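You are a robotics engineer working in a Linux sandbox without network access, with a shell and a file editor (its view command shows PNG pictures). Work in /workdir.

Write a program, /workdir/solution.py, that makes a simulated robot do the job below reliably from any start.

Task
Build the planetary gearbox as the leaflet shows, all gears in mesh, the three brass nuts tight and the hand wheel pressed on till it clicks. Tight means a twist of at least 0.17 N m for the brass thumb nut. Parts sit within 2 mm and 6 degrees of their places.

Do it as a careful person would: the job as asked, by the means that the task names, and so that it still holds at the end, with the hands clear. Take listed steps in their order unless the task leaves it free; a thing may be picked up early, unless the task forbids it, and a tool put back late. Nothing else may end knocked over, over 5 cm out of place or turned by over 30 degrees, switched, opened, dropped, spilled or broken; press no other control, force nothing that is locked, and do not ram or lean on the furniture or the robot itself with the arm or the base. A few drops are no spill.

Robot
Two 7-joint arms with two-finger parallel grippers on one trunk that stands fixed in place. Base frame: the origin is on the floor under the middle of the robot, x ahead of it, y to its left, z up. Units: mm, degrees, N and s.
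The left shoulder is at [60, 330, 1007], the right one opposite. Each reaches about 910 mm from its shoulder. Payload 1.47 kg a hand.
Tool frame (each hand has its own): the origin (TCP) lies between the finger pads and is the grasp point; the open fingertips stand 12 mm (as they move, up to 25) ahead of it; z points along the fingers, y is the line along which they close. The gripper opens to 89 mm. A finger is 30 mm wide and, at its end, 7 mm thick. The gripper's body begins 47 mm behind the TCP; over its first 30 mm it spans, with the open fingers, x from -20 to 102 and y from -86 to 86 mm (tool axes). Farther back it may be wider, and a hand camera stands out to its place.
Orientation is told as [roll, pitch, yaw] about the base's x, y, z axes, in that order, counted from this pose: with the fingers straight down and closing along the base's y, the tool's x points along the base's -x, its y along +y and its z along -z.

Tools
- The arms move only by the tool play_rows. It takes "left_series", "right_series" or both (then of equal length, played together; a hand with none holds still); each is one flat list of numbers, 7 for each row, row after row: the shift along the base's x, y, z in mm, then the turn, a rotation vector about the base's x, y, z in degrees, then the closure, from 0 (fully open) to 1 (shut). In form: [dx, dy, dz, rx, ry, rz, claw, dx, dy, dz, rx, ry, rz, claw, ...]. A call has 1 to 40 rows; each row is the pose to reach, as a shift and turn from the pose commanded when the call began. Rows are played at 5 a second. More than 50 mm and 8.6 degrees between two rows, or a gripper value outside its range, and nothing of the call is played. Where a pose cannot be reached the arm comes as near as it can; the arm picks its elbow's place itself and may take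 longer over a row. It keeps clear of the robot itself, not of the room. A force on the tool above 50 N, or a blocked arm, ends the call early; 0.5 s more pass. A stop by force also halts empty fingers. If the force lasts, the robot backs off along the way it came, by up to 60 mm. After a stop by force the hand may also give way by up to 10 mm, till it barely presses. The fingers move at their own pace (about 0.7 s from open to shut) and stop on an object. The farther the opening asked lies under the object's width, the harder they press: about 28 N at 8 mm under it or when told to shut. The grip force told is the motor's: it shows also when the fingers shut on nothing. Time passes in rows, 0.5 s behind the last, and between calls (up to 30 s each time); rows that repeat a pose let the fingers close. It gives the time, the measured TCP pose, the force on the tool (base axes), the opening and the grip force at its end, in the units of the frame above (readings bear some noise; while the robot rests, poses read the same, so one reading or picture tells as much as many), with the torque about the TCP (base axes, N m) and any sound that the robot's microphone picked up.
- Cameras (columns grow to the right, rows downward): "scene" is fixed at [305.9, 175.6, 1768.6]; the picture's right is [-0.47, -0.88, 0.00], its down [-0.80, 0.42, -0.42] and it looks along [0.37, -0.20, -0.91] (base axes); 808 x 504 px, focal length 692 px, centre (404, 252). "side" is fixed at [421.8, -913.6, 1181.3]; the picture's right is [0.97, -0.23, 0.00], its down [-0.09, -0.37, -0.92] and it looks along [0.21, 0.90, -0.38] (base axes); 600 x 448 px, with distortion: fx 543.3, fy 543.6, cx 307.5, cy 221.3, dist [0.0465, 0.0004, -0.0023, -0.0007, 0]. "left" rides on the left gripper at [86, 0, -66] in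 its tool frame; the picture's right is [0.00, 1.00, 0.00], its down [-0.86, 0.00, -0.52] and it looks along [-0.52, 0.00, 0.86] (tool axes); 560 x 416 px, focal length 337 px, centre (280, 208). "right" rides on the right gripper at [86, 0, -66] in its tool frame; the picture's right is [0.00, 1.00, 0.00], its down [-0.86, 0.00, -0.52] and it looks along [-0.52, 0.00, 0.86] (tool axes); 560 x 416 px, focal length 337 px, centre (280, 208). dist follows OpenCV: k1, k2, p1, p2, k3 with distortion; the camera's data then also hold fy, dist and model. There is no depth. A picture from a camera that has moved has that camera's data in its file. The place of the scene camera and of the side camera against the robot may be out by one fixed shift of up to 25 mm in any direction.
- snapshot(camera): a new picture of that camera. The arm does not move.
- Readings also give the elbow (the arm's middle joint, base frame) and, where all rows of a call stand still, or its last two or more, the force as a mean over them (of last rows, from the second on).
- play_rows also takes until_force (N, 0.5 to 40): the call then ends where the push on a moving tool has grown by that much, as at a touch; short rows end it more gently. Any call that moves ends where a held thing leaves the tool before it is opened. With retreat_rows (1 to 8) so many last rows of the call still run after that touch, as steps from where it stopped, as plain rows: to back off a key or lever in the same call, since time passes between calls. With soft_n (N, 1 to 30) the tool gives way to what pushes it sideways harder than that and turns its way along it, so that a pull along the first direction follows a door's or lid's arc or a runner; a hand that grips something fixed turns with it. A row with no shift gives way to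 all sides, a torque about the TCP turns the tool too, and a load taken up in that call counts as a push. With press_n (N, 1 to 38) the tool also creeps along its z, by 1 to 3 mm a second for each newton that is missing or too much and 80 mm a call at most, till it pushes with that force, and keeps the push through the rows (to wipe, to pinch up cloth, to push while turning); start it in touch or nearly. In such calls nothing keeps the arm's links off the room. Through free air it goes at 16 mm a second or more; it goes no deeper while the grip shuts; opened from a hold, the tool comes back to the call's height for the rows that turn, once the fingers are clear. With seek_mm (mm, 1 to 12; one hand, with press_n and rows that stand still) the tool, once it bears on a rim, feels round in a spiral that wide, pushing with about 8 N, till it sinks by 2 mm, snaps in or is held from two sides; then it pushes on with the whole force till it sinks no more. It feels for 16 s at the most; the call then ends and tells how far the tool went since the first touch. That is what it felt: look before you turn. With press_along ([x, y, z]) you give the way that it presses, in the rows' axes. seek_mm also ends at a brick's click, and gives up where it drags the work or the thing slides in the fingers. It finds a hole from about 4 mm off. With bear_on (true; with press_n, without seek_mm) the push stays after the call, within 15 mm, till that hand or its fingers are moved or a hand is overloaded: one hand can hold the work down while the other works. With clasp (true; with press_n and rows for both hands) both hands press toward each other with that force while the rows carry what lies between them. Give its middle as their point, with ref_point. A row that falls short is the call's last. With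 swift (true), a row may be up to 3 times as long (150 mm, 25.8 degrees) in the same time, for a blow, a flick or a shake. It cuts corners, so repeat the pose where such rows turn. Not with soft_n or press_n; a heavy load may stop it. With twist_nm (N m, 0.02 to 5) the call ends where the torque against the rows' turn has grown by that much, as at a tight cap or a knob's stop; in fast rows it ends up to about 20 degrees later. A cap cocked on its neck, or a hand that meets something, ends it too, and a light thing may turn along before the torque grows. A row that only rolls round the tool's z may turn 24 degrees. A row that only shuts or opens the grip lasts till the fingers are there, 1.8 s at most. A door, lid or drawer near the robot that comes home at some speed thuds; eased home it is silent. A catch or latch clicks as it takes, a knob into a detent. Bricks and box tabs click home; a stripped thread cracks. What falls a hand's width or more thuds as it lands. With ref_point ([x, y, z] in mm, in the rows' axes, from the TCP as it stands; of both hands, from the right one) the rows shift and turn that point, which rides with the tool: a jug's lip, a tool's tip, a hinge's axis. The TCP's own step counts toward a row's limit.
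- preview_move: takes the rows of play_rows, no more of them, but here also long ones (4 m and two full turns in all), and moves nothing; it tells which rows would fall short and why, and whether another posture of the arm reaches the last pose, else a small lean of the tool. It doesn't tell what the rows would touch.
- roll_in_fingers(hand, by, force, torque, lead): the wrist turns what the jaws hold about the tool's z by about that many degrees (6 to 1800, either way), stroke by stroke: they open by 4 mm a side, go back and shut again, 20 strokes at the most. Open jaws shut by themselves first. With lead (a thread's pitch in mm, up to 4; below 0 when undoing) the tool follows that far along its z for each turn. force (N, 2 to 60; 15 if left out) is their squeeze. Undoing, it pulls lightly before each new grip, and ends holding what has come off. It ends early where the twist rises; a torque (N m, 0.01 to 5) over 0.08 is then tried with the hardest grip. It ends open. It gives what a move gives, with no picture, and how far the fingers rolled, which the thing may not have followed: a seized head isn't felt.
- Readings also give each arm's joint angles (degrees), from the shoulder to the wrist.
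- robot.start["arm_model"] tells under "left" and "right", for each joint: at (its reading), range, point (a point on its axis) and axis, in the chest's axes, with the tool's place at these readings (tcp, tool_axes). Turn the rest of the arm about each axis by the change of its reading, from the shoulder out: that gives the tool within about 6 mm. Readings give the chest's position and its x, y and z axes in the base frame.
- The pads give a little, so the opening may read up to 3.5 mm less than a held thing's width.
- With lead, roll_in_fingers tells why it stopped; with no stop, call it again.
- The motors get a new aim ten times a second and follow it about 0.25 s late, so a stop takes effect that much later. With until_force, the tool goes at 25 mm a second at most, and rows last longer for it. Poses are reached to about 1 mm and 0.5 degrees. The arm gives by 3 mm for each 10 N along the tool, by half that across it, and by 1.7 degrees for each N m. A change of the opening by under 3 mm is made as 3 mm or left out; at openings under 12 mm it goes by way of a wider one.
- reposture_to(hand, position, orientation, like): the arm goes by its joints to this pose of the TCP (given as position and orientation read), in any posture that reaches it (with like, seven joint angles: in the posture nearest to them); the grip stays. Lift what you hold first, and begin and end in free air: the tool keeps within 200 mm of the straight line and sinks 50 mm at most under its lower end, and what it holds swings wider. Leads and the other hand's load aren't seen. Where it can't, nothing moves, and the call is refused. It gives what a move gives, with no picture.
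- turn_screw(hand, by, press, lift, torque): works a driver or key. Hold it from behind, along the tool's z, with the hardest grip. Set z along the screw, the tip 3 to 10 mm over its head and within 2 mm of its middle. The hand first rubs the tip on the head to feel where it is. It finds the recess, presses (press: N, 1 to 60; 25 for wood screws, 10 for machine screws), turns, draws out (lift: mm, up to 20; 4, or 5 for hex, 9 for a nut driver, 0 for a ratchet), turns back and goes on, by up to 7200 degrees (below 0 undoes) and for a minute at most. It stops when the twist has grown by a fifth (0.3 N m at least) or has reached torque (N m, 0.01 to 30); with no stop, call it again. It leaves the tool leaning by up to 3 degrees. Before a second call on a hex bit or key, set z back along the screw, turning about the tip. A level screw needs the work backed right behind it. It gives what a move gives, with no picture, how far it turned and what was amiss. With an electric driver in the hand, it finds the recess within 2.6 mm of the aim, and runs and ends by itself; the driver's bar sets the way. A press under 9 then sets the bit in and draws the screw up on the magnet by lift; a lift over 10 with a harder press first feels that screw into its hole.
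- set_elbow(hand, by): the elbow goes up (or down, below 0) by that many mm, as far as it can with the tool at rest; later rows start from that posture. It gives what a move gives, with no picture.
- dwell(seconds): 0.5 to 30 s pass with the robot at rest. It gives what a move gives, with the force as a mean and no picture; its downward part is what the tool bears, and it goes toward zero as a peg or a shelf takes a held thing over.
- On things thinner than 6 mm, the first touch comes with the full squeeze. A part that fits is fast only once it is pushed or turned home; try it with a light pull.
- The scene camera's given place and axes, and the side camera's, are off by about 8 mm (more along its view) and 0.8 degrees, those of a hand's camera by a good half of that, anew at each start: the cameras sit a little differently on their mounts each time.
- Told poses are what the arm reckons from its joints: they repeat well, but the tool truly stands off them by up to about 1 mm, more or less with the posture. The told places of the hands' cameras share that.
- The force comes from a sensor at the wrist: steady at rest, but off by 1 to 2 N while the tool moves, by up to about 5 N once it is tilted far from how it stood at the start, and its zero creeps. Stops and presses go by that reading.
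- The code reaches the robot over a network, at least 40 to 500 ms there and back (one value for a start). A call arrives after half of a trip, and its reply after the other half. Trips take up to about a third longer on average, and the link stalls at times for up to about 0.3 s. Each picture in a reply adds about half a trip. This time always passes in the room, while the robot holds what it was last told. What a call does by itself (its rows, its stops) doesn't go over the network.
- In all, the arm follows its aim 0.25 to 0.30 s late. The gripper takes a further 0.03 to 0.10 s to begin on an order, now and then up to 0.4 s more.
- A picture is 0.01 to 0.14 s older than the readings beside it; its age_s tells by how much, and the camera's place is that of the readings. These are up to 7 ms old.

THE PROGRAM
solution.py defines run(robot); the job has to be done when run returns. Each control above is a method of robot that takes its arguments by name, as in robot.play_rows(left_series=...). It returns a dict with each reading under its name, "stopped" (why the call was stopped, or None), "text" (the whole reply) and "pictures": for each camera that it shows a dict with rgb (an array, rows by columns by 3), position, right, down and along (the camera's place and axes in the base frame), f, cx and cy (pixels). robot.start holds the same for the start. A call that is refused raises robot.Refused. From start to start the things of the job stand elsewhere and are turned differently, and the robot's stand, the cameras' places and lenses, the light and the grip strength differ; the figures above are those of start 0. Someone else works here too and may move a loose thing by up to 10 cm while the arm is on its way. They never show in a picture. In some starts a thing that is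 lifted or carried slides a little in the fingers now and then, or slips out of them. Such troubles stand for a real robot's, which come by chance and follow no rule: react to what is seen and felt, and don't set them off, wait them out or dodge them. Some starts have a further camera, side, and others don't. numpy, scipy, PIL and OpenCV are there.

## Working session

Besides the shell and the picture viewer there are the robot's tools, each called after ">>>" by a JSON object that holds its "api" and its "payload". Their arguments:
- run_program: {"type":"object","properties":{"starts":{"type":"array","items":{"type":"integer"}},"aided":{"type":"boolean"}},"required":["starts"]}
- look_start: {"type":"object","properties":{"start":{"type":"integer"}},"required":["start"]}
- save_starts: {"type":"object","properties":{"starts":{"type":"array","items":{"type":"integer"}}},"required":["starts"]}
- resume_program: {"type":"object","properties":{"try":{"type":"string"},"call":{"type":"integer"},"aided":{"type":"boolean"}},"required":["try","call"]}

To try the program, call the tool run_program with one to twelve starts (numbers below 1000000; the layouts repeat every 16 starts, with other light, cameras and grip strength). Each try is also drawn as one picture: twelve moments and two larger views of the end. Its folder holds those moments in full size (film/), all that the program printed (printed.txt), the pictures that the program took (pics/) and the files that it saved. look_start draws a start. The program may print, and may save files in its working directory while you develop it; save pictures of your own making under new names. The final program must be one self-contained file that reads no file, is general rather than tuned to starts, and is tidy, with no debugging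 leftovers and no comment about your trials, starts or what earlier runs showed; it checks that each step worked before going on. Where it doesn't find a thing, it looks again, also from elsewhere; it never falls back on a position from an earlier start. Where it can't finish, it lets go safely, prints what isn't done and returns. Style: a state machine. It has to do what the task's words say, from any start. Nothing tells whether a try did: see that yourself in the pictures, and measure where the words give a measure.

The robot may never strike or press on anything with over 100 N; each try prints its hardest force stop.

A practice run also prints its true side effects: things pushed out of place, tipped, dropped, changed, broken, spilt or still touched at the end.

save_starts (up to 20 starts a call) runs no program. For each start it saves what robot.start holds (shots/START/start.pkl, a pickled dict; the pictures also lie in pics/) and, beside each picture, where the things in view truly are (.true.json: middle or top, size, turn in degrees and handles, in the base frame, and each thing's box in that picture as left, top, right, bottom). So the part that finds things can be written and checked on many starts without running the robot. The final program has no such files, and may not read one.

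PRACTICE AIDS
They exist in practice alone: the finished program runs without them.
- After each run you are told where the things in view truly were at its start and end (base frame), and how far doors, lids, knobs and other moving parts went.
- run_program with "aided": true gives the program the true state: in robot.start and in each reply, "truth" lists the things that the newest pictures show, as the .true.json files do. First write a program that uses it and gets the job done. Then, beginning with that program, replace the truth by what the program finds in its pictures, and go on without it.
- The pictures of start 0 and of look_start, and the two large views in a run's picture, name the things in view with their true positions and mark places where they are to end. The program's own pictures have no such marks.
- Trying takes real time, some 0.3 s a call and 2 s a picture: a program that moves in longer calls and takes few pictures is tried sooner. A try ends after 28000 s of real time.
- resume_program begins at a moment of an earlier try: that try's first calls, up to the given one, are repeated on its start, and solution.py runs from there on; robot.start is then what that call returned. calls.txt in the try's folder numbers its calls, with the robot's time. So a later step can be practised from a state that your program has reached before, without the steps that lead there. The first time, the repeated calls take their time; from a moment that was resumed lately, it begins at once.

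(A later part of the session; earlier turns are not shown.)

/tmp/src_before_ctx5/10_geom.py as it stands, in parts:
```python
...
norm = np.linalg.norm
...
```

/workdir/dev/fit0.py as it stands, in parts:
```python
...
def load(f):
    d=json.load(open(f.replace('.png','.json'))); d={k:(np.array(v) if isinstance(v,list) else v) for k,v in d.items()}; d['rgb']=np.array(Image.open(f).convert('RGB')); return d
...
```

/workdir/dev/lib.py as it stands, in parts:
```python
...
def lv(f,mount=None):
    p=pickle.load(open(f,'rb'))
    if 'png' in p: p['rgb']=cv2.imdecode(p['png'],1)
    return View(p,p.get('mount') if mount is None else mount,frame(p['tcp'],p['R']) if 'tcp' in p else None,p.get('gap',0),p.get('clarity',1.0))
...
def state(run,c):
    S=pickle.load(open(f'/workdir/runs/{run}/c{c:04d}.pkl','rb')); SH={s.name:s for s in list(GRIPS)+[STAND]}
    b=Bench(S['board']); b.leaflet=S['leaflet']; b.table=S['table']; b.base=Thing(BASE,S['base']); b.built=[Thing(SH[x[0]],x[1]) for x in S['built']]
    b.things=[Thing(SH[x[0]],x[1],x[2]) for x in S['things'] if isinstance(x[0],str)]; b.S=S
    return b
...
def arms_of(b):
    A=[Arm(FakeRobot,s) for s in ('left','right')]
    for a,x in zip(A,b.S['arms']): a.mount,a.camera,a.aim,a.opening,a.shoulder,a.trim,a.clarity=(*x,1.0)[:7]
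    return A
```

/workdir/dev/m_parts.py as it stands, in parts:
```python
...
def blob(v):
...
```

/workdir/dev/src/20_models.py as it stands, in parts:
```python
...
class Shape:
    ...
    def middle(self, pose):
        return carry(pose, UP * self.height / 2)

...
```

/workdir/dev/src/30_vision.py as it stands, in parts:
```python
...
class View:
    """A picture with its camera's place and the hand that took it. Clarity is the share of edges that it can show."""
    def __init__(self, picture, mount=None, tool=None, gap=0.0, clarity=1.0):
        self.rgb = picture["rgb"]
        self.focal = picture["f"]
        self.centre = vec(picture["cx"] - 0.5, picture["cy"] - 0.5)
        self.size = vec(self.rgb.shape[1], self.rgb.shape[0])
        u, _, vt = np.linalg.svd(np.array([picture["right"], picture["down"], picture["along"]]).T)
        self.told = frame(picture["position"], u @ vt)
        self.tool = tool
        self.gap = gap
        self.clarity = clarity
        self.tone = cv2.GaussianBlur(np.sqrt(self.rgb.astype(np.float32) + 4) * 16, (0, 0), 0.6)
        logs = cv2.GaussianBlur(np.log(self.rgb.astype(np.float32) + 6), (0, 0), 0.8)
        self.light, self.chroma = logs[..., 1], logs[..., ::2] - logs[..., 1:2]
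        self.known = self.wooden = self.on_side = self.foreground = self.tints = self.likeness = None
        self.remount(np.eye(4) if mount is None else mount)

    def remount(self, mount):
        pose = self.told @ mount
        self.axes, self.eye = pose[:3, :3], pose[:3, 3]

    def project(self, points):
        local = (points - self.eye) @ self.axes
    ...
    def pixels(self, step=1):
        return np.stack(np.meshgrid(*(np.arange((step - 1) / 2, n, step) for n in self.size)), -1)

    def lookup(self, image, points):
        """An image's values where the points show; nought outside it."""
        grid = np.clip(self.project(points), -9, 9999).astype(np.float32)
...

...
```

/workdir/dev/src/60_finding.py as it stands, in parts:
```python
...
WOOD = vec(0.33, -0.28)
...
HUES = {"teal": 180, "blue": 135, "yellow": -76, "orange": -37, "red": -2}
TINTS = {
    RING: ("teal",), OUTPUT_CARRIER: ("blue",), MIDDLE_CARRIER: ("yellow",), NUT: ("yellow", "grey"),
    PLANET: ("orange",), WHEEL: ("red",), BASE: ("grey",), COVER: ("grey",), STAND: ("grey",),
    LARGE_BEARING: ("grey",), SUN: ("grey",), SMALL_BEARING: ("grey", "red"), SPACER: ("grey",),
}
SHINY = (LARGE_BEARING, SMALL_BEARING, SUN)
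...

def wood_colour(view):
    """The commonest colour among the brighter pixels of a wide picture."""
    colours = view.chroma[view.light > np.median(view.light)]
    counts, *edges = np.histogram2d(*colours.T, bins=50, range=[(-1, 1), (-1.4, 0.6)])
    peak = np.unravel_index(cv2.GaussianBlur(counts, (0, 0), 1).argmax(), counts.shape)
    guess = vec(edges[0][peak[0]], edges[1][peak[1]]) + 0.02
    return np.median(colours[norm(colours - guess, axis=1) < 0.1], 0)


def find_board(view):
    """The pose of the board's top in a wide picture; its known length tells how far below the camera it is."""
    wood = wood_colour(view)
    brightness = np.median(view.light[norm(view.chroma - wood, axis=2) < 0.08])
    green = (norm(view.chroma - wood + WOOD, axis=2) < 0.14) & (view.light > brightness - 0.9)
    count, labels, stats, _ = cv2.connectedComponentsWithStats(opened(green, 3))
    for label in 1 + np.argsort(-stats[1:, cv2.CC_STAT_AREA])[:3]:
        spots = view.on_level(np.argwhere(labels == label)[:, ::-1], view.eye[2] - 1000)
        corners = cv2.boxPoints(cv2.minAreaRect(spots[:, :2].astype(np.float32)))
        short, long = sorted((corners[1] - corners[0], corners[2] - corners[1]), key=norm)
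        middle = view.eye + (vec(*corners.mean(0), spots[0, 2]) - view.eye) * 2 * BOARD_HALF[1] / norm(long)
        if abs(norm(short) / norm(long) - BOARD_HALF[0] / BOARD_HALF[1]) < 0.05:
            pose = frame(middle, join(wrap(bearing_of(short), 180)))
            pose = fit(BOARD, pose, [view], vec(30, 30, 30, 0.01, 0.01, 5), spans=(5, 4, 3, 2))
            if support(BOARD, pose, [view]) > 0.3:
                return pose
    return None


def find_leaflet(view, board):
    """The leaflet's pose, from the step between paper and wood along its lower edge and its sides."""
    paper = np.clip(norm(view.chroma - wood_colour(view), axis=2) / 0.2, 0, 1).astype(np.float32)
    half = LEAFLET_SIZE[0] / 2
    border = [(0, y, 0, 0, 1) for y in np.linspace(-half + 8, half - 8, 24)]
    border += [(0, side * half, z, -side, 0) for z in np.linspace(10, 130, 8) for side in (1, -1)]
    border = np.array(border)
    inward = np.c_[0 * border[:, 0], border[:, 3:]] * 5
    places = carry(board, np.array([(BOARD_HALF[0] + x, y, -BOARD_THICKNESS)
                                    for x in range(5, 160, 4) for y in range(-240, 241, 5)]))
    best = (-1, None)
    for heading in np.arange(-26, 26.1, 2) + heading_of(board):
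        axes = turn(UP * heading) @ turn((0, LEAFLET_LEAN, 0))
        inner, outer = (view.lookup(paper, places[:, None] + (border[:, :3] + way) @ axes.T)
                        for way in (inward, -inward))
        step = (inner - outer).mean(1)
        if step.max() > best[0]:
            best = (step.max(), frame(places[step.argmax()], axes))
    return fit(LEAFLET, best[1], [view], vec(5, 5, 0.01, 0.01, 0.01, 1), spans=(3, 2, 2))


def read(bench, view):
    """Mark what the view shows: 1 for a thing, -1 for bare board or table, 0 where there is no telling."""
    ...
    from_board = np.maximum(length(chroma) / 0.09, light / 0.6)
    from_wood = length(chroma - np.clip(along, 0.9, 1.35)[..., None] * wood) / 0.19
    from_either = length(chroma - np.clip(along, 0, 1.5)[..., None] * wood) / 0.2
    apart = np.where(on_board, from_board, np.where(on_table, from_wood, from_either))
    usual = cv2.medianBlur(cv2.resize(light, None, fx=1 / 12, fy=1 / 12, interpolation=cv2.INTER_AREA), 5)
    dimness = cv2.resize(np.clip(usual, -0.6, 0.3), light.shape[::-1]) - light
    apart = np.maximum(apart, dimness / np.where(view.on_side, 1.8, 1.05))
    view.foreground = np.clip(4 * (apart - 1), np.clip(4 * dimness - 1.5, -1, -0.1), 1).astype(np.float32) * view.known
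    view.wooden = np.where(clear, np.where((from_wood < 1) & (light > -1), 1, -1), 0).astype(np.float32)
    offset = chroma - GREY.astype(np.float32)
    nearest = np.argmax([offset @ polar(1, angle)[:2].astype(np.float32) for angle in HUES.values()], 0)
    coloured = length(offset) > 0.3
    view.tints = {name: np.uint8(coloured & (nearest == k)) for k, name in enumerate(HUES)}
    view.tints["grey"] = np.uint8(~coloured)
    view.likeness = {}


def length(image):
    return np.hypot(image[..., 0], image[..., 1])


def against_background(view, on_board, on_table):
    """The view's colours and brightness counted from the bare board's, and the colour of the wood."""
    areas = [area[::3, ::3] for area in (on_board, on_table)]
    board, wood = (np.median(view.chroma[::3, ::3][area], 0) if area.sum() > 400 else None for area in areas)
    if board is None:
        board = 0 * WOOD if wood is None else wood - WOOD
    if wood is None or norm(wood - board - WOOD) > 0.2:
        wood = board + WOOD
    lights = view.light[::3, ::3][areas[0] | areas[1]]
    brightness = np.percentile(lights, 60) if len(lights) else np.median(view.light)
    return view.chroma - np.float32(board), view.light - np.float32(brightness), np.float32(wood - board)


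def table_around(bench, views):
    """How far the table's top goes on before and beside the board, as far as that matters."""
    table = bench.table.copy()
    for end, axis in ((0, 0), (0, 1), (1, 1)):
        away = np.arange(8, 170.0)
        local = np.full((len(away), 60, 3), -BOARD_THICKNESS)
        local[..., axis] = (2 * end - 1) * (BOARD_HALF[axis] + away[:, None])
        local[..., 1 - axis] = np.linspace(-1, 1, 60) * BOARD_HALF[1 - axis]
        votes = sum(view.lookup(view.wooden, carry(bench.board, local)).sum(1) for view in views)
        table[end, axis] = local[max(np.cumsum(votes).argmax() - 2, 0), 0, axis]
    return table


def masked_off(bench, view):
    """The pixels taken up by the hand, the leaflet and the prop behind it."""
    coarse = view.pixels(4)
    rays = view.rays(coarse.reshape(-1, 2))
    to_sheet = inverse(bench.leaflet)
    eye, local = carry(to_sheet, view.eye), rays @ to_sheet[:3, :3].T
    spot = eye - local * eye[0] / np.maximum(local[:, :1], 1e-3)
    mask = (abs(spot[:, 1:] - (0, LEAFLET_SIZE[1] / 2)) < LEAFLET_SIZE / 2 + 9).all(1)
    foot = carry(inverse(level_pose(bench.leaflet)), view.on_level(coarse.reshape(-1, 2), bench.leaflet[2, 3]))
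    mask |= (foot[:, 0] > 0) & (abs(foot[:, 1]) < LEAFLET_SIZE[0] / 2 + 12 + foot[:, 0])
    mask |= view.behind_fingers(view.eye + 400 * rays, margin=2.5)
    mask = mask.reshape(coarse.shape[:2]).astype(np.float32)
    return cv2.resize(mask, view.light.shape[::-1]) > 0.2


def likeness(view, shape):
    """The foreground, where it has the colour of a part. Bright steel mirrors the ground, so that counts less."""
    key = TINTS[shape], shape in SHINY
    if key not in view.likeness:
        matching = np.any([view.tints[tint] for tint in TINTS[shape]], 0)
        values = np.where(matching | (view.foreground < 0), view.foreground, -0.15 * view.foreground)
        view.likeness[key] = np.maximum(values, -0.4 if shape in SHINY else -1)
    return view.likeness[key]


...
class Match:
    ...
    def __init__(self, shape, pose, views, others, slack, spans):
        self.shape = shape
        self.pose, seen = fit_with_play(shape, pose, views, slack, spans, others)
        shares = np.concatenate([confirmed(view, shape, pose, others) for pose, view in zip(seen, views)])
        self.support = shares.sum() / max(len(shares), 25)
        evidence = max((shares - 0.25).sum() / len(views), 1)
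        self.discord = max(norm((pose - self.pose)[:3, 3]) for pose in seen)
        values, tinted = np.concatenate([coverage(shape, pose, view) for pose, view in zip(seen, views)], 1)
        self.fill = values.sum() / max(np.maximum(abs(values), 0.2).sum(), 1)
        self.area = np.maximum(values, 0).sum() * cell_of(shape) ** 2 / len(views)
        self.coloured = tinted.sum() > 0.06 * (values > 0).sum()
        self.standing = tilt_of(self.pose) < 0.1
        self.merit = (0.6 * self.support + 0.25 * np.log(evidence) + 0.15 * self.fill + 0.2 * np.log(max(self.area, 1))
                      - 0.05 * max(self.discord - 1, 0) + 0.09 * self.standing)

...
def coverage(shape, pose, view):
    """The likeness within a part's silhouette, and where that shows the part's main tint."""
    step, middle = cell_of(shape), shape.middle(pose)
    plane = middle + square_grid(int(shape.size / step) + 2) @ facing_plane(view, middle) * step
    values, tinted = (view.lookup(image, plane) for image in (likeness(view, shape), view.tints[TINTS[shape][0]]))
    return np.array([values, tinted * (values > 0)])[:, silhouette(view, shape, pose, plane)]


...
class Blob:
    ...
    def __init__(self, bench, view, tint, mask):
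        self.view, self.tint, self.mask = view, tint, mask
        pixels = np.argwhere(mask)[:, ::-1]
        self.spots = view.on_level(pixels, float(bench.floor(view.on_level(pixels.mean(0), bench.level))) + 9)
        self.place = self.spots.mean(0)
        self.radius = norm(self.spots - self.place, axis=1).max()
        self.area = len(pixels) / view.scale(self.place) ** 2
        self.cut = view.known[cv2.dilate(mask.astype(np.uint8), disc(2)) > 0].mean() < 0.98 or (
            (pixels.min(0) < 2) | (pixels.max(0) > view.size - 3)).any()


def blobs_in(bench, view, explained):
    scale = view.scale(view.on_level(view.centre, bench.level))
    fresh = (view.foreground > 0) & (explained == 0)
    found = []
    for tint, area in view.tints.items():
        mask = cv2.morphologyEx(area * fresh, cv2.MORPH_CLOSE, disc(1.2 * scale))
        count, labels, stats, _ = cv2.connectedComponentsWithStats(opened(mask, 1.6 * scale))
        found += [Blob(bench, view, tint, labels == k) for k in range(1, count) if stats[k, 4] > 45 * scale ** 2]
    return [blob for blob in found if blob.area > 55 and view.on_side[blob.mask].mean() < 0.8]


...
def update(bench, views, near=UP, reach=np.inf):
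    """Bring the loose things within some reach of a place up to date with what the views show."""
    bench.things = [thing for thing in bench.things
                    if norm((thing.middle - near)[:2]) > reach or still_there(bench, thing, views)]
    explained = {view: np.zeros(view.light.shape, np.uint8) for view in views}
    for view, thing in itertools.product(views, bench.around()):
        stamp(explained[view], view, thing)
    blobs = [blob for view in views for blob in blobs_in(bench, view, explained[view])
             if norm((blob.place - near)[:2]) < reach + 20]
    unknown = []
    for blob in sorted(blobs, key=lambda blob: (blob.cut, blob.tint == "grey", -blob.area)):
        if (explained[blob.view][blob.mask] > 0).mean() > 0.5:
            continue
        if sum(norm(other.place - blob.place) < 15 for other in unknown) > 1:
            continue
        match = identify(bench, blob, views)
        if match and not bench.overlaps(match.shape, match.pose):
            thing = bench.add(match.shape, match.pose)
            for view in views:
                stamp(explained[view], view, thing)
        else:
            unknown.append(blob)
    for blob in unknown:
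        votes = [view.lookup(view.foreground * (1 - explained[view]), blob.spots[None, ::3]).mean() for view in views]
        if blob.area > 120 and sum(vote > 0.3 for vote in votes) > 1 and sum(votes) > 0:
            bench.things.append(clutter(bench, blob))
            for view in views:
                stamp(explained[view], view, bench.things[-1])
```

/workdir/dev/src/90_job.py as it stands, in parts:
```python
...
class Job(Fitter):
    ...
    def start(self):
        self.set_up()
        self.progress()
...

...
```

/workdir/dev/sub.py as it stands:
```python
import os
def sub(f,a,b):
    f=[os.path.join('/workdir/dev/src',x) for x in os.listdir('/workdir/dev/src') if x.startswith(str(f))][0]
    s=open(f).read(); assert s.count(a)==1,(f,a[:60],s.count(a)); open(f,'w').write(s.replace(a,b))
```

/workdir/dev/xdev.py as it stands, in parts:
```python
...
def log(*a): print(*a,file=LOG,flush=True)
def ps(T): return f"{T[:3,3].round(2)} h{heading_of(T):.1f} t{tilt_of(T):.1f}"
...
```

```bash
cd /workdir; ls -d runs/021*; for d in runs/021*; do echo $d $(ls $d | wc -l) $(cat $d/printed.txt 2>/dev/null | tail -3); done; tail -3 runs/021_start46/calls.txt; cat runs/021_start46/log.txt; free -m; df -h /workdir /tmp | cat; du -sh runs; cat /sys/fs/cgroup/memory.events /sys/fs/cgroup/memory.peak /sys/fs/cgroup/memory.max 2>/dev/null; ls -la --time-style=full-iso runs/021_start46 | head; ls -la --time-style=full-iso runs/021_start36 | tail -3
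```

```text
runs/021_start33
runs/021_start34
runs/021_start36
runs/021_start37
runs/021_start38
runs/021_start39
runs/021_start40
runs/021_start41
runs/021_start42
runs/021_start43
runs/021_start46
runs/021_start47
runs/021_start33 23
runs/021_start34 23
runs/021_start36 314 The gearbox is built.
runs/021_start37 23
runs/021_start38 23
runs/021_start39 23
runs/021_start40 23
runs/021_start41 23
runs/021_start42 23
runs/021_start43 23
runs/021_start46 26
runs/021_start47 23
46 114.6 s snapshot
47 118.0 s play_rows
48 118.3 s snapshot
  !stop t43.8 p[677.5  53.3 778.7] F[-0.1  0.1  0.9] M[0.0, 0.02, 0.01] g0.0/22.8 stopped in row 17 (left hand): the force on the tool changed 
       [ 0.4 -0.8 14.6]
  clarity left 0.88 level 753.90
  !stop t101.4 p[637.8  33.1 778.3] F[-0.6 -0.1  0.8] M[-0.07, -0.01, 0.0] g0.0/22.8 stopped in row 17 (right hand): the force on the tool change 
       [ 0.4 -0.1 13.1]
  clarity right 1.00 level 753.50
               total        used        free      shared  buff/cache   available
Mem:            3984         311        3731          13         129        3672
Swap:              0           0           0
Filesystem      Size  Used Avail Use% Mounted on
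/dev/vda        252G  3.3G   78G   5% /
/dev/vda        252G  3.3G   78G   5% /
1.8G	runs
total 7552
drwxr-xr-x  4 agent agent    4096 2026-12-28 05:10:51.655066811 +0000 .
drwxr-xr-x 62 agent agent    4096 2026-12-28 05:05:57.008192408 +0000 ..
-rw-r--r--  1 agent agent     946 1970-01-01 00:00:00.000000000 +0000 calls.txt
drwxr-xr-x  2 agent agent    4096 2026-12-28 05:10:51.383066801 +0000 film
-rw-r--r--  1 agent agent 1703321 1970-01-01 00:00:00.000000000 +0000 film.png
-rw-r--r--  1 agent agent     406 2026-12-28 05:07:21.503059130 +0000 log.txt
drwxr-xr-x  2 agent agent    4096 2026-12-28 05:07:36.230373824 +0000 pics
-rw-r--r--  1 agent agent       0 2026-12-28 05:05:19.799252606 +0000 printed.txt
-rw-r--r--  1 agent agent  129850 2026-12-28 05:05:19.473353845 +0000 solution.py
-rw-r--r--  1 agent agent  309365 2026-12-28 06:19:39.285885530 +0000 v212.pkl
-rw-r--r--  1 agent agent  283091 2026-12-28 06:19:41.839619127 +0000 v213.pkl
-rw-r--r--  1 agent agent  307324 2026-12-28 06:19:46.135210641 +0000 v214.pkl
```

```bash
cd /workdir; ls -la --time-style=full-iso runs/021_start33 | awk '{print $5,$7,$9}' | tail -26; cat runs/021_start33/log.txt; dmesg 2>/dev/null | tail -8; ls runs/021_start33/pics | tail -3; ls -la --time-style=full-iso runs/021_start46/v*.pkl | tail -2;  ls -la --time-style=full-iso runs/021_start36/v01[789].pkl; ls -d runs/013* runs/014* | wc -l; ls -d runs/014*
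```

```text
4096 05:08:18.547061215 .
4096 05:05:57.008192408 ..
4096 05:10:44.519066550 .link
404 05:08:02.927060644 log.txt
4096 05:10:44.499066550 pics
0 05:05:57.339907108 printed.txt
129850 05:05:57.017475567 solution.py
3402 05:05:57.993916989 start.pkl
310370 05:06:11.067192390 v001.pkl
308369 05:06:15.965974738 v002.pkl
312193 05:06:19.429021211 v003.pkl
280994 05:06:23.250433654 v004.pkl
317859 05:06:26.859176169 v005.pkl
299064 05:06:55.071732927 v006.pkl
296628 05:06:58.526309121 v007.pkl
273932 05:07:02.171853414 v008.pkl
311259 05:07:05.882905723 v009.pkl
288782 05:07:16.330625830 v010.pkl
314347 05:07:22.523059168 v011.pkl
288945 05:07:26.568196400 v012.pkl
288664 05:07:30.767604999 v013.pkl
287263 05:07:34.737135533 v014.pkl
277639 05:08:07.329742690 v015.pkl
281199 05:08:10.958108754 v016.pkl
266357 05:08:14.466104395 v017.pkl
288369 05:08:18.551713711 v018.pkl
  !stop t45.0 p[674.5   8.2 778.4] F[0.  0.5 0.8] M[-0.07, 0.03, 0.0] g0.0/22.9 stopped in row 16 (left hand): the force on the tool changed 
       [ 0.2 -0.4 14. ]
  clarity left 1.00 level 753.60
  !stop t103.0 p[664.1 -10.6 778.1] F[-0.5  0.1  1.1] M[-0.03, -0.03, 0.0] g0.0/22.5 stopped in row 17 (right hand): the force on the tool change 
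       [-0.1  0.1 14.1]
  clarity right 1.00 level 753.30
061_right.png
064_right.json
064_right.png
-rw-r--r-- 1 agent agent 298414 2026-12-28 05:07:32.662164656 +0000 runs/021_start46/v017.pkl
-rw-r--r-- 1 agent agent 313681 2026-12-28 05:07:36.251521452 +0000 runs/021_start46/v018.pkl
-rw-r--r-- 1 agent agent 305334 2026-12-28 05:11:28.925238574 +0000 runs/021_start36/v017.pkl
-rw-r--r-- 1 agent agent 314168 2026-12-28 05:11:35.669833922 +0000 runs/021_start36/v018.pkl
-rw-r--r-- 1 agent agent 320120 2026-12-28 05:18:19.782444595 +0000 runs/021_start36/v019.pkl
20
runs/014_start1
runs/014_start10
runs/014_start11
runs/014_start12
runs/014_start13
runs/014_start14
runs/014_start15
runs/014_start2
runs/014_start5
runs/014_start6
runs/014_start8
runs/014_start9
```

```bash
cd /workdir; cat > dev/t_mem.py <<'E'
from lib import *
import resource
def rss(): return resource.getrusage(resource.RUSAGE_SELF).ru_maxrss//1024
print('loaded',rss())
run=sys.argv[1]; cs=sorted(glob.glob(f'/workdir/runs/{run}/c0*.pkl')); b=state(run,int(cs[0][-8:-4])); A=arms_of(b); old=b.things; b.things=[]
V=[]
for n in range(1,19):
    p=pickle.load(open(f'/workdir/runs/{run}/v{n:03d}.pkl','rb')); a=A[p['side']=='right']; v=lv(f'/workdir/runs/{run}/v{n:03d}.pkl',a.mount); v.clarity=a.clarity; V.append(v)
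print('views',rss()); t=time.process_time()
for v in V: read(b,v)
print('read',rss(),time.process_time()-t)
update(b,V); print('update',rss(),time.process_time()-t,len(b.things),len(old))
print(sorted((x.shape.name[:4],*x.middle.round(1).tolist()) for x in b.things))
E
cd dev; python3 t_mem.py 021_start36; W=200 X='settled|^       |^  box|^  held|grip|inspect|float' ./lg 021_start36 | grep -v -E "CHECK.*(choose|fetch|fit_part|check)" | cut -c1-150 | head -90
```

```text
loaded 87
views 236
read 345 1.458831119
update 419 39.255124449 20 20
[('cove', 793.9, -480.5, 760.4), ('hand', 702.5, -539.9, 748.7), ('inpu', 624.2, -300.1, 777.4), ('larg', 600.6, -86.5, 756.9), ('midd', 686.2, -280.5, 766.9), ('nut', 537.6, -411.6, 746.0), ('nut', 570.1, -361.6, 760.0), ('nut', 699.1, -341.4, 760.0), ('outp', 556.4, -482.3, 769.9), ('plan', 569.1, 93.2, 758.4), ('plan', 574.1, 32.1, 758.4), ('plan', 578.5, -129.1, 758.4), ('plan', 587.6, 176.3, 744.4), ('plan', 604.0, -21.8, 758.4), ('plan', 668.2, 109.3, 758.4), ('ring', 771.4, 133.2, 761.9), ('ring', 795.4, -34.0, 761.9), ('smal', 636.0, -379.8, 756.4), ('spac', 843.6, -227.6, 757.9), ('stan', 788.5, -308.0, 762.9)]
 !stop t44.4 p[656.1 -22. 778.3] F[-0.4 -0.3 0.3] M[0.07, -0.04, 0.0] g0.0/22.8 touch
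 !stop t54.3 p[624.8 -11.7 778.3] F[-0.5 -0.3 0.3] M[0.06, -0.05, 0.0] g0.0/23.2 touch
 clarity left 0.98 level 753.50
 !stop t111.1 p[666.3 -62.7 777.7] F[0.4 0.2 0.1] M[-0.02, 0.01, -0.01] g0.0/19.0 touch
 clarity right 1.00 level 752.90
 things riri795,-34 riri771,133 ouca556,-482 mica686,-280 hawh702,-540 plpl574,32 plpl604,-22 nunu699,-341 plpl668,109 plpl578,-129 nunu538,-412 plpl5
CHECK 52 t136 make_room large bearing
CHECK 56 t175 plan_move large bearing
CHECK 56 t175 move_part large bearing
 !stop t195.5 p[635.4 28.7 781.9] F[0. 0.1 0.2] M[0.0, -0.04, 0.0] g24.1/24.9 touch
CHECK 66 t199 make_room large bearing
CHECK 70 t206 plan_move large bearing
CHECK 70 t206 move_part large bearing
 !stop t226.8 p[719.6 -402.7 780.4] F[-0.3 0. -0.1] M[0.0, -0.04, -0.01] g31.5/25.4 touch
CHECK 80 t230 make_room large bearing
CHECK 80 t230 shift_base large bearing
 !stop t260.2 p[622.6 -119.1 797.8] F[0.1 0.7 -8.3] M[-0.16, -0.04, 0.03] g80.8/27.4 touch
 trim right [0. 0. 0.07]
 trim left [0. 0. -0.42]
 lowered 6.0 lat [0.4 0.1] mouth [0. 0.] 0.0 F [-0.3 0. 0.4]
 SEATED large bearing v43 [0. 0.2 0.8] h-6.0 t0.6 s0.90 f0.99 d0.4
 lowered 2.1 lat [0. 0.5] mouth [0. 0.] 0.0 F [0.4 0.8 -0.9]
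 SEATED output carrier v51 [-0.1 -0.4 -0.6] h-0.2 t0.4 s0.81 f0.99 d0.1
 !stop t458.6 p[606.2 -137.6 826.87] F[0.1 0.3 0.3] M[-0.06, 0.02, -0.01] g24.1/23.4 touch
 lowered 0.5 lat [0.1 0.] mouth [-0.4 -0.4] 0.0 F [0.1 0.3 0.3]
 SEATED planet v59 [0.7 0.1 2.6] h0.4 t1.5 s0.72 f0.93 d0.7
 lowered -0.2 lat [-0.3 -1.] mouth [-0.4 -0.5] 0.0 F [-0.2 0.1 0.6]
 SEATED planet v67 [0.7 -0.7 1.9] h0.2 t0.9 s0.75 f0.92 d0.5
 lowered -0.5 lat [0.4 0.3] mouth [0.2 -0.4] 0.0 F [0. 0. 1.4]
 SEATED planet v76 [1. -0.8 1.7] h-0.1 t2.1 s0.71 f0.94 d0.7
CHECK 227 t633 mesh_planets ring
CHECK 241 t665 plan_move ring
CHECK 241 t665 move_part ring
 !stop t693.7 p[626.7 41.4 777.08] F[-0.7 -1.2 -1.1] M[0.18, -0.15, 0.08] g81.5/27.4 touch
 lowered 0.4 lat [0.5 0.2] mouth [0. 0.] 0.0 F [-0.4 -0.1 1.8]
 SEATED ring v90 [0.2 0.1 0.6] h-0.4 t0.4 s0.79 f0.93 d0.3
 lowered 1.3 lat [0.7 0.1] mouth [0.4 -0.1] -1.1 F [-0.2 0.1 -0.4]
 SEATED middle carrier v99 [1. 0.4 0.8] h-1.5 t0.1 s0.87 f0.99 d0.3
 lowered 1.1 lat [0.2 0.5] mouth [0.8 0.6] 0.0 F [-1. -0.1 2.9]
 SEATED planet v107 [0.6 0.4 1.3] h0.8 t1.1 s0.75 f0.85 d0.3
 lowered 1.2 lat [0.5 -0.3] mouth [1.8 0.6] 0.0 F [-1.1 0. 2.4]
 SEATED planet v115 [0.7 0. 3.6] h-0.8 t0.8 s0.72 f0.86 d0.4
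 lowered 0.3 lat [0.1 0.6] mouth [0.6 0.4] 0.0 F [-0.5 0.5 2.3]
 SEATED planet v123 [0. 2.7 2.5] h2.1 t3.4 s0.73 f0.93 d0.4
CHECK 370 t1011 mesh_planets ring
 lowered -0.2 lat [0.4 -0.] mouth [0. 0.] 0.0 F [-1.2 -0.2 1.8]
 SEATED ring v137 [-0.1 0.3 0.3] h0.4 t0.5 s0.73 f0.92 d0.4
 lowered 0.2 lat [-0.7 0.4] mouth [-0.2 0.1] 1.2 F [-0.6 0.1 1.9]
 SEATED input sun v145 [0.3 0.2 3.] h1.2 t0.2 s0.70 f0.92 d0.7
 lowered 0.6 lat [0.3 0.6] mouth [0. 0.] 0.0 F [-0.8 0.2 2.8]
 SEATED cover v153 [-0. 0.7 1.] h-0.2 t0.6 s0.69 f0.92 d0.5
 lowered 5.1 lat [0.1 0.6] mouth [0.1 0.] 0.0 F [-0.7 0. 2.3]
 SEATED small bearing v161 [0.1 0.5 2.2] h1.2 t2.0 s0.84 f0.98 d0.5
 !stop t1336.3 p[617.7 -118.5 867.27] F[-0.5 0.2 0.8] M[-0.08, -0.09, -0.01] g11.5/0.0 touch
 pushed 0.4
 !stop t1395.4 p[594.1 -159.4 867.67] F[-0.8 0.6 -0.5] M[-0.13, -0.09, 0.01] g24.1/26.2 touch
 !short t1401.8 p[594.2 -158.6 866.77] F[-3. -0.5 4.7] M[-0.11, 0.0, 0.02] g24.1/26.3 
 SEATED nut v173 [0.3 0. 2.1] h-0.0 t0.6 s0.75 f0.99 d0.4
CHECK 529 t1414 tighten_nut nut
 * t1489.4 p[593.7 -159.3 864.97] F[-0.6 0.4 -0.8] M[-0.07, -0.1, 0.01] g35.7/0.0 {'fingers rolled': 1060.0, 'strokes': 7}
 * t1545.2 p[593. -158.8 862.17] F[-0.5 0.6 -0.6] M[-0.1, -0.09, -0.01] g35.7/0.0 the twist at the wrist rose to the torque asked for {'fingers rolled
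 TIGHT 1702.0
 !stop t1590.7 p[593.2 -79.9 867.87] F[-0.4 0.4 -1.8] M[-0.02, -0.13, -0.02] g23.4/25.8 touch
 !short t1597.1 p[593.4 -79.1 867.27] F[-1.4 -0.2 3.8] M[-0.01, -0.09, 0.02] g23.4/25.5 
 SEATED nut v183 [0.2 0.1 3.1] h0.0 t1.2 s0.76 f0.99 d0.4
CHECK 564 t1609 tighten_nut nut
 * t1683.0 p[593.7 -80.1 865.47] F[-0.4 0.3 -0.9] M[-0.05, -0.09, 0.01] g36.0/0.0 {'fingers rolled': 1090.0, 'strokes': 7}
 * t1740.4 p[593.7 -80.1 863.87] F[-1. 0.5 -0.7] M[-0.07, -0.17, 0.01] g36.4/0.0 the twist at the wrist rose to the torque asked for {'fingers rolled'
 TIGHT 1710.0
 !stop t1778.5 p[666.6 -121.7 867.57] F[0.3 0. -0.9] M[-0.07, -0.15, 0.01] g23.1/23.7 touch
 !short t1784.9 p[662.5 -113.3 866.67] F[-0.8 0.1 4.3] M[-0.07, 0.0, 0.03] g23.1/24.4 
 SEATED nut v192 [-0.6 0.2 2.1] h0.0 t1.6 s0.79 f0.99 d0.5
CHECK 595 t1797 tighten_nut spacer
 * t1873.3 p[662.6 -118.6 864.87] F[-0.8 0.5 -0.7] M[-0.08, -0.14, 0.02] g36.0/0.0 {'fingers rolled': 1070.0, 'strokes': 7}
 * t1929.7 p[663.5 -118.1 863.47] F[-0.8 0.4 -0.9] M[-0.05, -0.14, 0.02] g36.4/0.1 the twist at the wrist rose to the torque asked for {'fingers rolle
 TIGHT 1686.0
CHECK 608 t1941 plan_move spacer
CHECK 608 t1941 move_part spacer
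 !stop t1959.5 p[732.6 -234.4 785.57] F[-0.2 0. -0.1] M[0.0, -0.1, 0.02] g14.7/25.2 touch
 lowered 0.6 lat [-0.1 0.1] mouth [0.1 0.5] 0.0 F [-1.2 0. 1.2]
 SEATED spacer v205 [-0.1 0.3 1.3] h-4.0 t0.7 s0.85 f0.75 d0.5
 lowered 1.1 lat [0.3 0.2] mouth [0.1 0.5] 0.0 F [-0.1 1.7 1.9]
 SEATED hand wheel v213 [0. -0. 1.2] h0.9 t1.1 s0.71 f0.99 d0.4
CHECK 661 t2068 press
 !stop t2084.4 p[617.8 -118.3 899.57] F[-0.6 0.2 -0.3] M[-0.03, -0.12, 0.02] g0.0/22.3 touch
 !short t2087.0 p[617.4 -118.4 899.17] F[-1.4 0. 15.5] M[-0.06, -0.05, 0.01] g0.0/21.7 
 * t2089.5 p[617.1 -118.3 897.87] F[-3.2 -0.9 29.6] M[-0.15, 0.11, 0.01] g0.0/22.6 {'heard': 'snap'}
 !short t2089.5 p[617.1 -118.3 897.87] F[-3.2 -0.9 29.6] M[-0.15, 0.11, 0.01] g0.0/22.6 {'heard': 'snap'}
 !short t2092.0 p[616.9 -118.1 897.77] F[-3.9 -1.2 40.6] M[-0.21, 0.2, 0.01] g0.0/21.8 
 !short t2094.5 p[617.9 -118.4 898.37] F[0.1 0.8 6.4] M[0.0, -0.21, 0.01] g0.0/22.6 
```

```bash
cd /workdir/dev; python3 - <<'E'
from sub import sub
sub(30,'''        logs = cv2.GaussianBlur(np.log(self.rgb.astype(np.float32) + 6), (0, 0), 0.8)
        self.light, self.chroma = logs[..., 1], logs[..., ::2] - logs[..., 1:2]
        self.known = self.wooden = self.on_side = self.foreground = self.tints = self.likeness = None
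        self.remount(np.eye(4) if mount is None else mount)
''','''        self.known = self.wooden = self.on_side = self.foreground = self.tints = self.likeness = None
        self.remount(np.eye(4) if mount is None else mount)

    def colours(self):
        """The picture as the logarithms of its green, and of the ratios of red and blue to that."""
        logs = cv2.GaussianBlur(np.log(self.rgb.astype(np.float32) + 6), (0, 0), 0.8)
        return logs[..., 1], logs[..., ::2] - logs[..., 1:2]
''')
sub(60,'''def wood_colour(view):
    """The commonest colour among the brighter pixels of a wide picture."""
    colours = view.chroma[view.light > np.median(view.light)]
''','''def wood_colour(light, chroma):
    """The commonest colour among the brighter pixels of a wide picture."""
    colours = chroma[light > np.median(light)]
''')
sub(60,'''    wood = wood_colour(view)
    brightness = np.median(view.light[norm(view.chroma - wood, axis=2) < 0.08])
    green = (norm(view.chroma - wood + WOOD, axis=2) < 0.14) & (view.light > brightness - 0.9)
''','''    light, chroma = view.colours()
    wood = wood_colour(light, chroma)
    brightness = np.median(light[length(chroma - wood) < 0.08])
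    green = (length(chroma - wood + WOOD) < 0.14) & (light > brightness - 0.9)
''')
sub(60,'''    paper = np.clip(norm(view.chroma - wood_colour(view), axis=2) / 0.2, 0, 1).astype(np.float32)
''','''    light, chroma = view.colours()
    paper = np.clip(length(chroma - wood_colour(light, chroma)) / 0.2, 0, 1).astype(np.float32)
''')
sub(60,"-1), 0).astype(np.float32)\n    offset","-1), 0).astype(np.int8)\n    offset")
sub(60,'''    coloured = length(offset) > 0.3
    view.tints = {name: np.uint8(coloured & (nearest == k)) for k, name in enumerate(HUES)}
    view.tints["grey"] = np.uint8(~coloured)
    view.likeness = {}


def length(image):
    return np.hypot(image[..., 0], image[..., 1])
''','''    view.tints = np.where(length(offset) > 0.3, nearest, len(HUES)).astype(np.uint8)
    view.likeness = {}


def tinted(view, tint):
    return (view.tints == [*HUES, "grey"].index(tint)).view(np.uint8)
''')
sub(60,'''def wood_colour(''','''def length(image):
    return np.hypot(image[..., 0], image[..., 1])


def wood_colour(''')
sub(60,'''    areas = [area[::3, ::3] for area in (on_board, on_table)]
    board, wood = (np.median(view.chroma[::3, ::3][area], 0)''','''    light, chroma = view.colours()
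    areas = [area[::3, ::3] for area in (on_board, on_table)]
    board, wood = (np.median(chroma[::3, ::3][area], 0)''')
sub(60,'''    lights = view.light[::3, ::3][areas[0] | areas[1]]
    brightness = np.percentile(lights, 60) if len(lights) else np.median(view.light)
    return view.chroma - np.float32(board), view.light - np.float32(brightness),''','''    lights = light[::3, ::3][areas[0] | areas[1]]
    brightness = np.percentile(lights, 60) if len(lights) else np.median(light)
    return chroma - np.float32(board), light - np.float32(brightness),''')
sub(60,"view.lookup(view.wooden, carry","view.lookup(np.float32(view.wooden), carry")
sub(60,"cv2.resize(mask, view.light.shape[::-1])","cv2.resize(mask, view.rgb.shape[1::-1])")
sub(60,'''        matching = np.any([view.tints[tint] for tint in TINTS[shape]], 0)
        values = np.where(matching | (view.foreground < 0), view.foreground, -0.15 * view.foreground)
        view.likeness[key] = np.maximum(values, -0.4 if shape in SHINY else -1)
''','''        matching = np.any([tinted(view, tint) for tint in TINTS[shape]], 0)
        values = np.where(matching | (view.foreground < 0), view.foreground, -0.15 * view.foreground)
        view.likeness = {key: np.maximum(values, -0.4 if shape in SHINY else -1)}
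''')
sub(60,'''        values, tinted = np.concatenate([coverage''','''        values, in_colour = np.concatenate([coverage''')
sub(60,"self.coloured = tinted.sum()","self.coloured = in_colour.sum()")
sub(60,'''    values, tinted = (view.lookup(image, plane) for image in (likeness(view, shape), view.tints[TINTS[shape][0]]))
    return np.array([values, tinted * (values > 0)])''','''    values, in_colour = (view.lookup(image, plane) for image in (likeness(view, shape), tinted(view, TINTS[shape][0])))
    return np.array([values, in_colour * (values > 0)])''')
sub(60,"self.view, self.tint, self.mask = view, tint, mask\n","self.view, self.tint, self.where = view, tint, np.nonzero(mask)\n")
sub(60,'''    for tint, area in view.tints.items():
        mask = cv2.morphologyEx(area * fresh,''','''    for tint in [*HUES, "grey"]:
        mask = cv2.morphologyEx(tinted(view, tint) * fresh,''')
sub(60,"view.on_side[blob.mask]","view.on_side[blob.where]")
sub(60,"explained[blob.view][blob.mask]","explained[blob.view][blob.where]")
sub(60,"np.zeros(view.light.shape, np.uint8)","np.zeros_like(view.tints)")
sub(30,'''        return np.stack(np.meshgrid(*(np.arange((step - 1) / 2, n, step) for n in self.size)), -1)''','''        return np.stack(np.meshgrid(*(np.arange((step - 1) / 2, n, step) for n in self.size)), -1)''')
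E
grep -n "view\.light\|view\.chroma\|\.mask\b" src/*.py; python3 t_mem.py 021_start36; ./py <<'E'
s=pickle.load(open('/workdir/shots/3/start.pkl','rb')); v=View(s['pictures']['scene']); B=find_board(v); print(ps(B),ps(find_leaflet(v,B)))
import resource; print(resource.getrusage(resource.RUSAGE_SELF).ru_maxrss//1024)
E
```

```text
loaded 87
views 154
read 226 1.471956729
update 226 38.429873967999995 20 20
[('cove', 793.9, -480.5, 760.4), ('hand', 702.5, -539.9, 748.7), ('inpu', 624.2, -300.1, 777.4), ('larg', 600.6, -86.5, 756.9), ('midd', 686.2, -280.5, 766.9), ('nut', 537.6, -411.6, 746.0), ('nut', 570.1, -361.6, 760.0), ('nut', 699.1, -341.4, 760.0), ('outp', 556.4, -482.3, 769.9), ('plan', 569.1, 93.2, 758.4), ('plan', 574.1, 32.1, 758.4), ('plan', 578.5, -129.1, 758.4), ('plan', 587.6, 176.3, 744.4), ('plan', 604.0, -21.8, 758.4), ('plan', 668.2, 109.3, 758.4), ('ring', 771.4, 133.2, 761.9), ('ring', 795.4, -34.0, 761.9), ('smal', 636.0, -379.8, 756.4), ('spac', 843.6, -227.6, 757.9), ('stan', 788.5, -308.0, 762.9)]
[ 707.37 -116.98  750.48] h-0.4 t0.0 [ 893.26 -115.49  736.48] h2.5 t30.0
126
```

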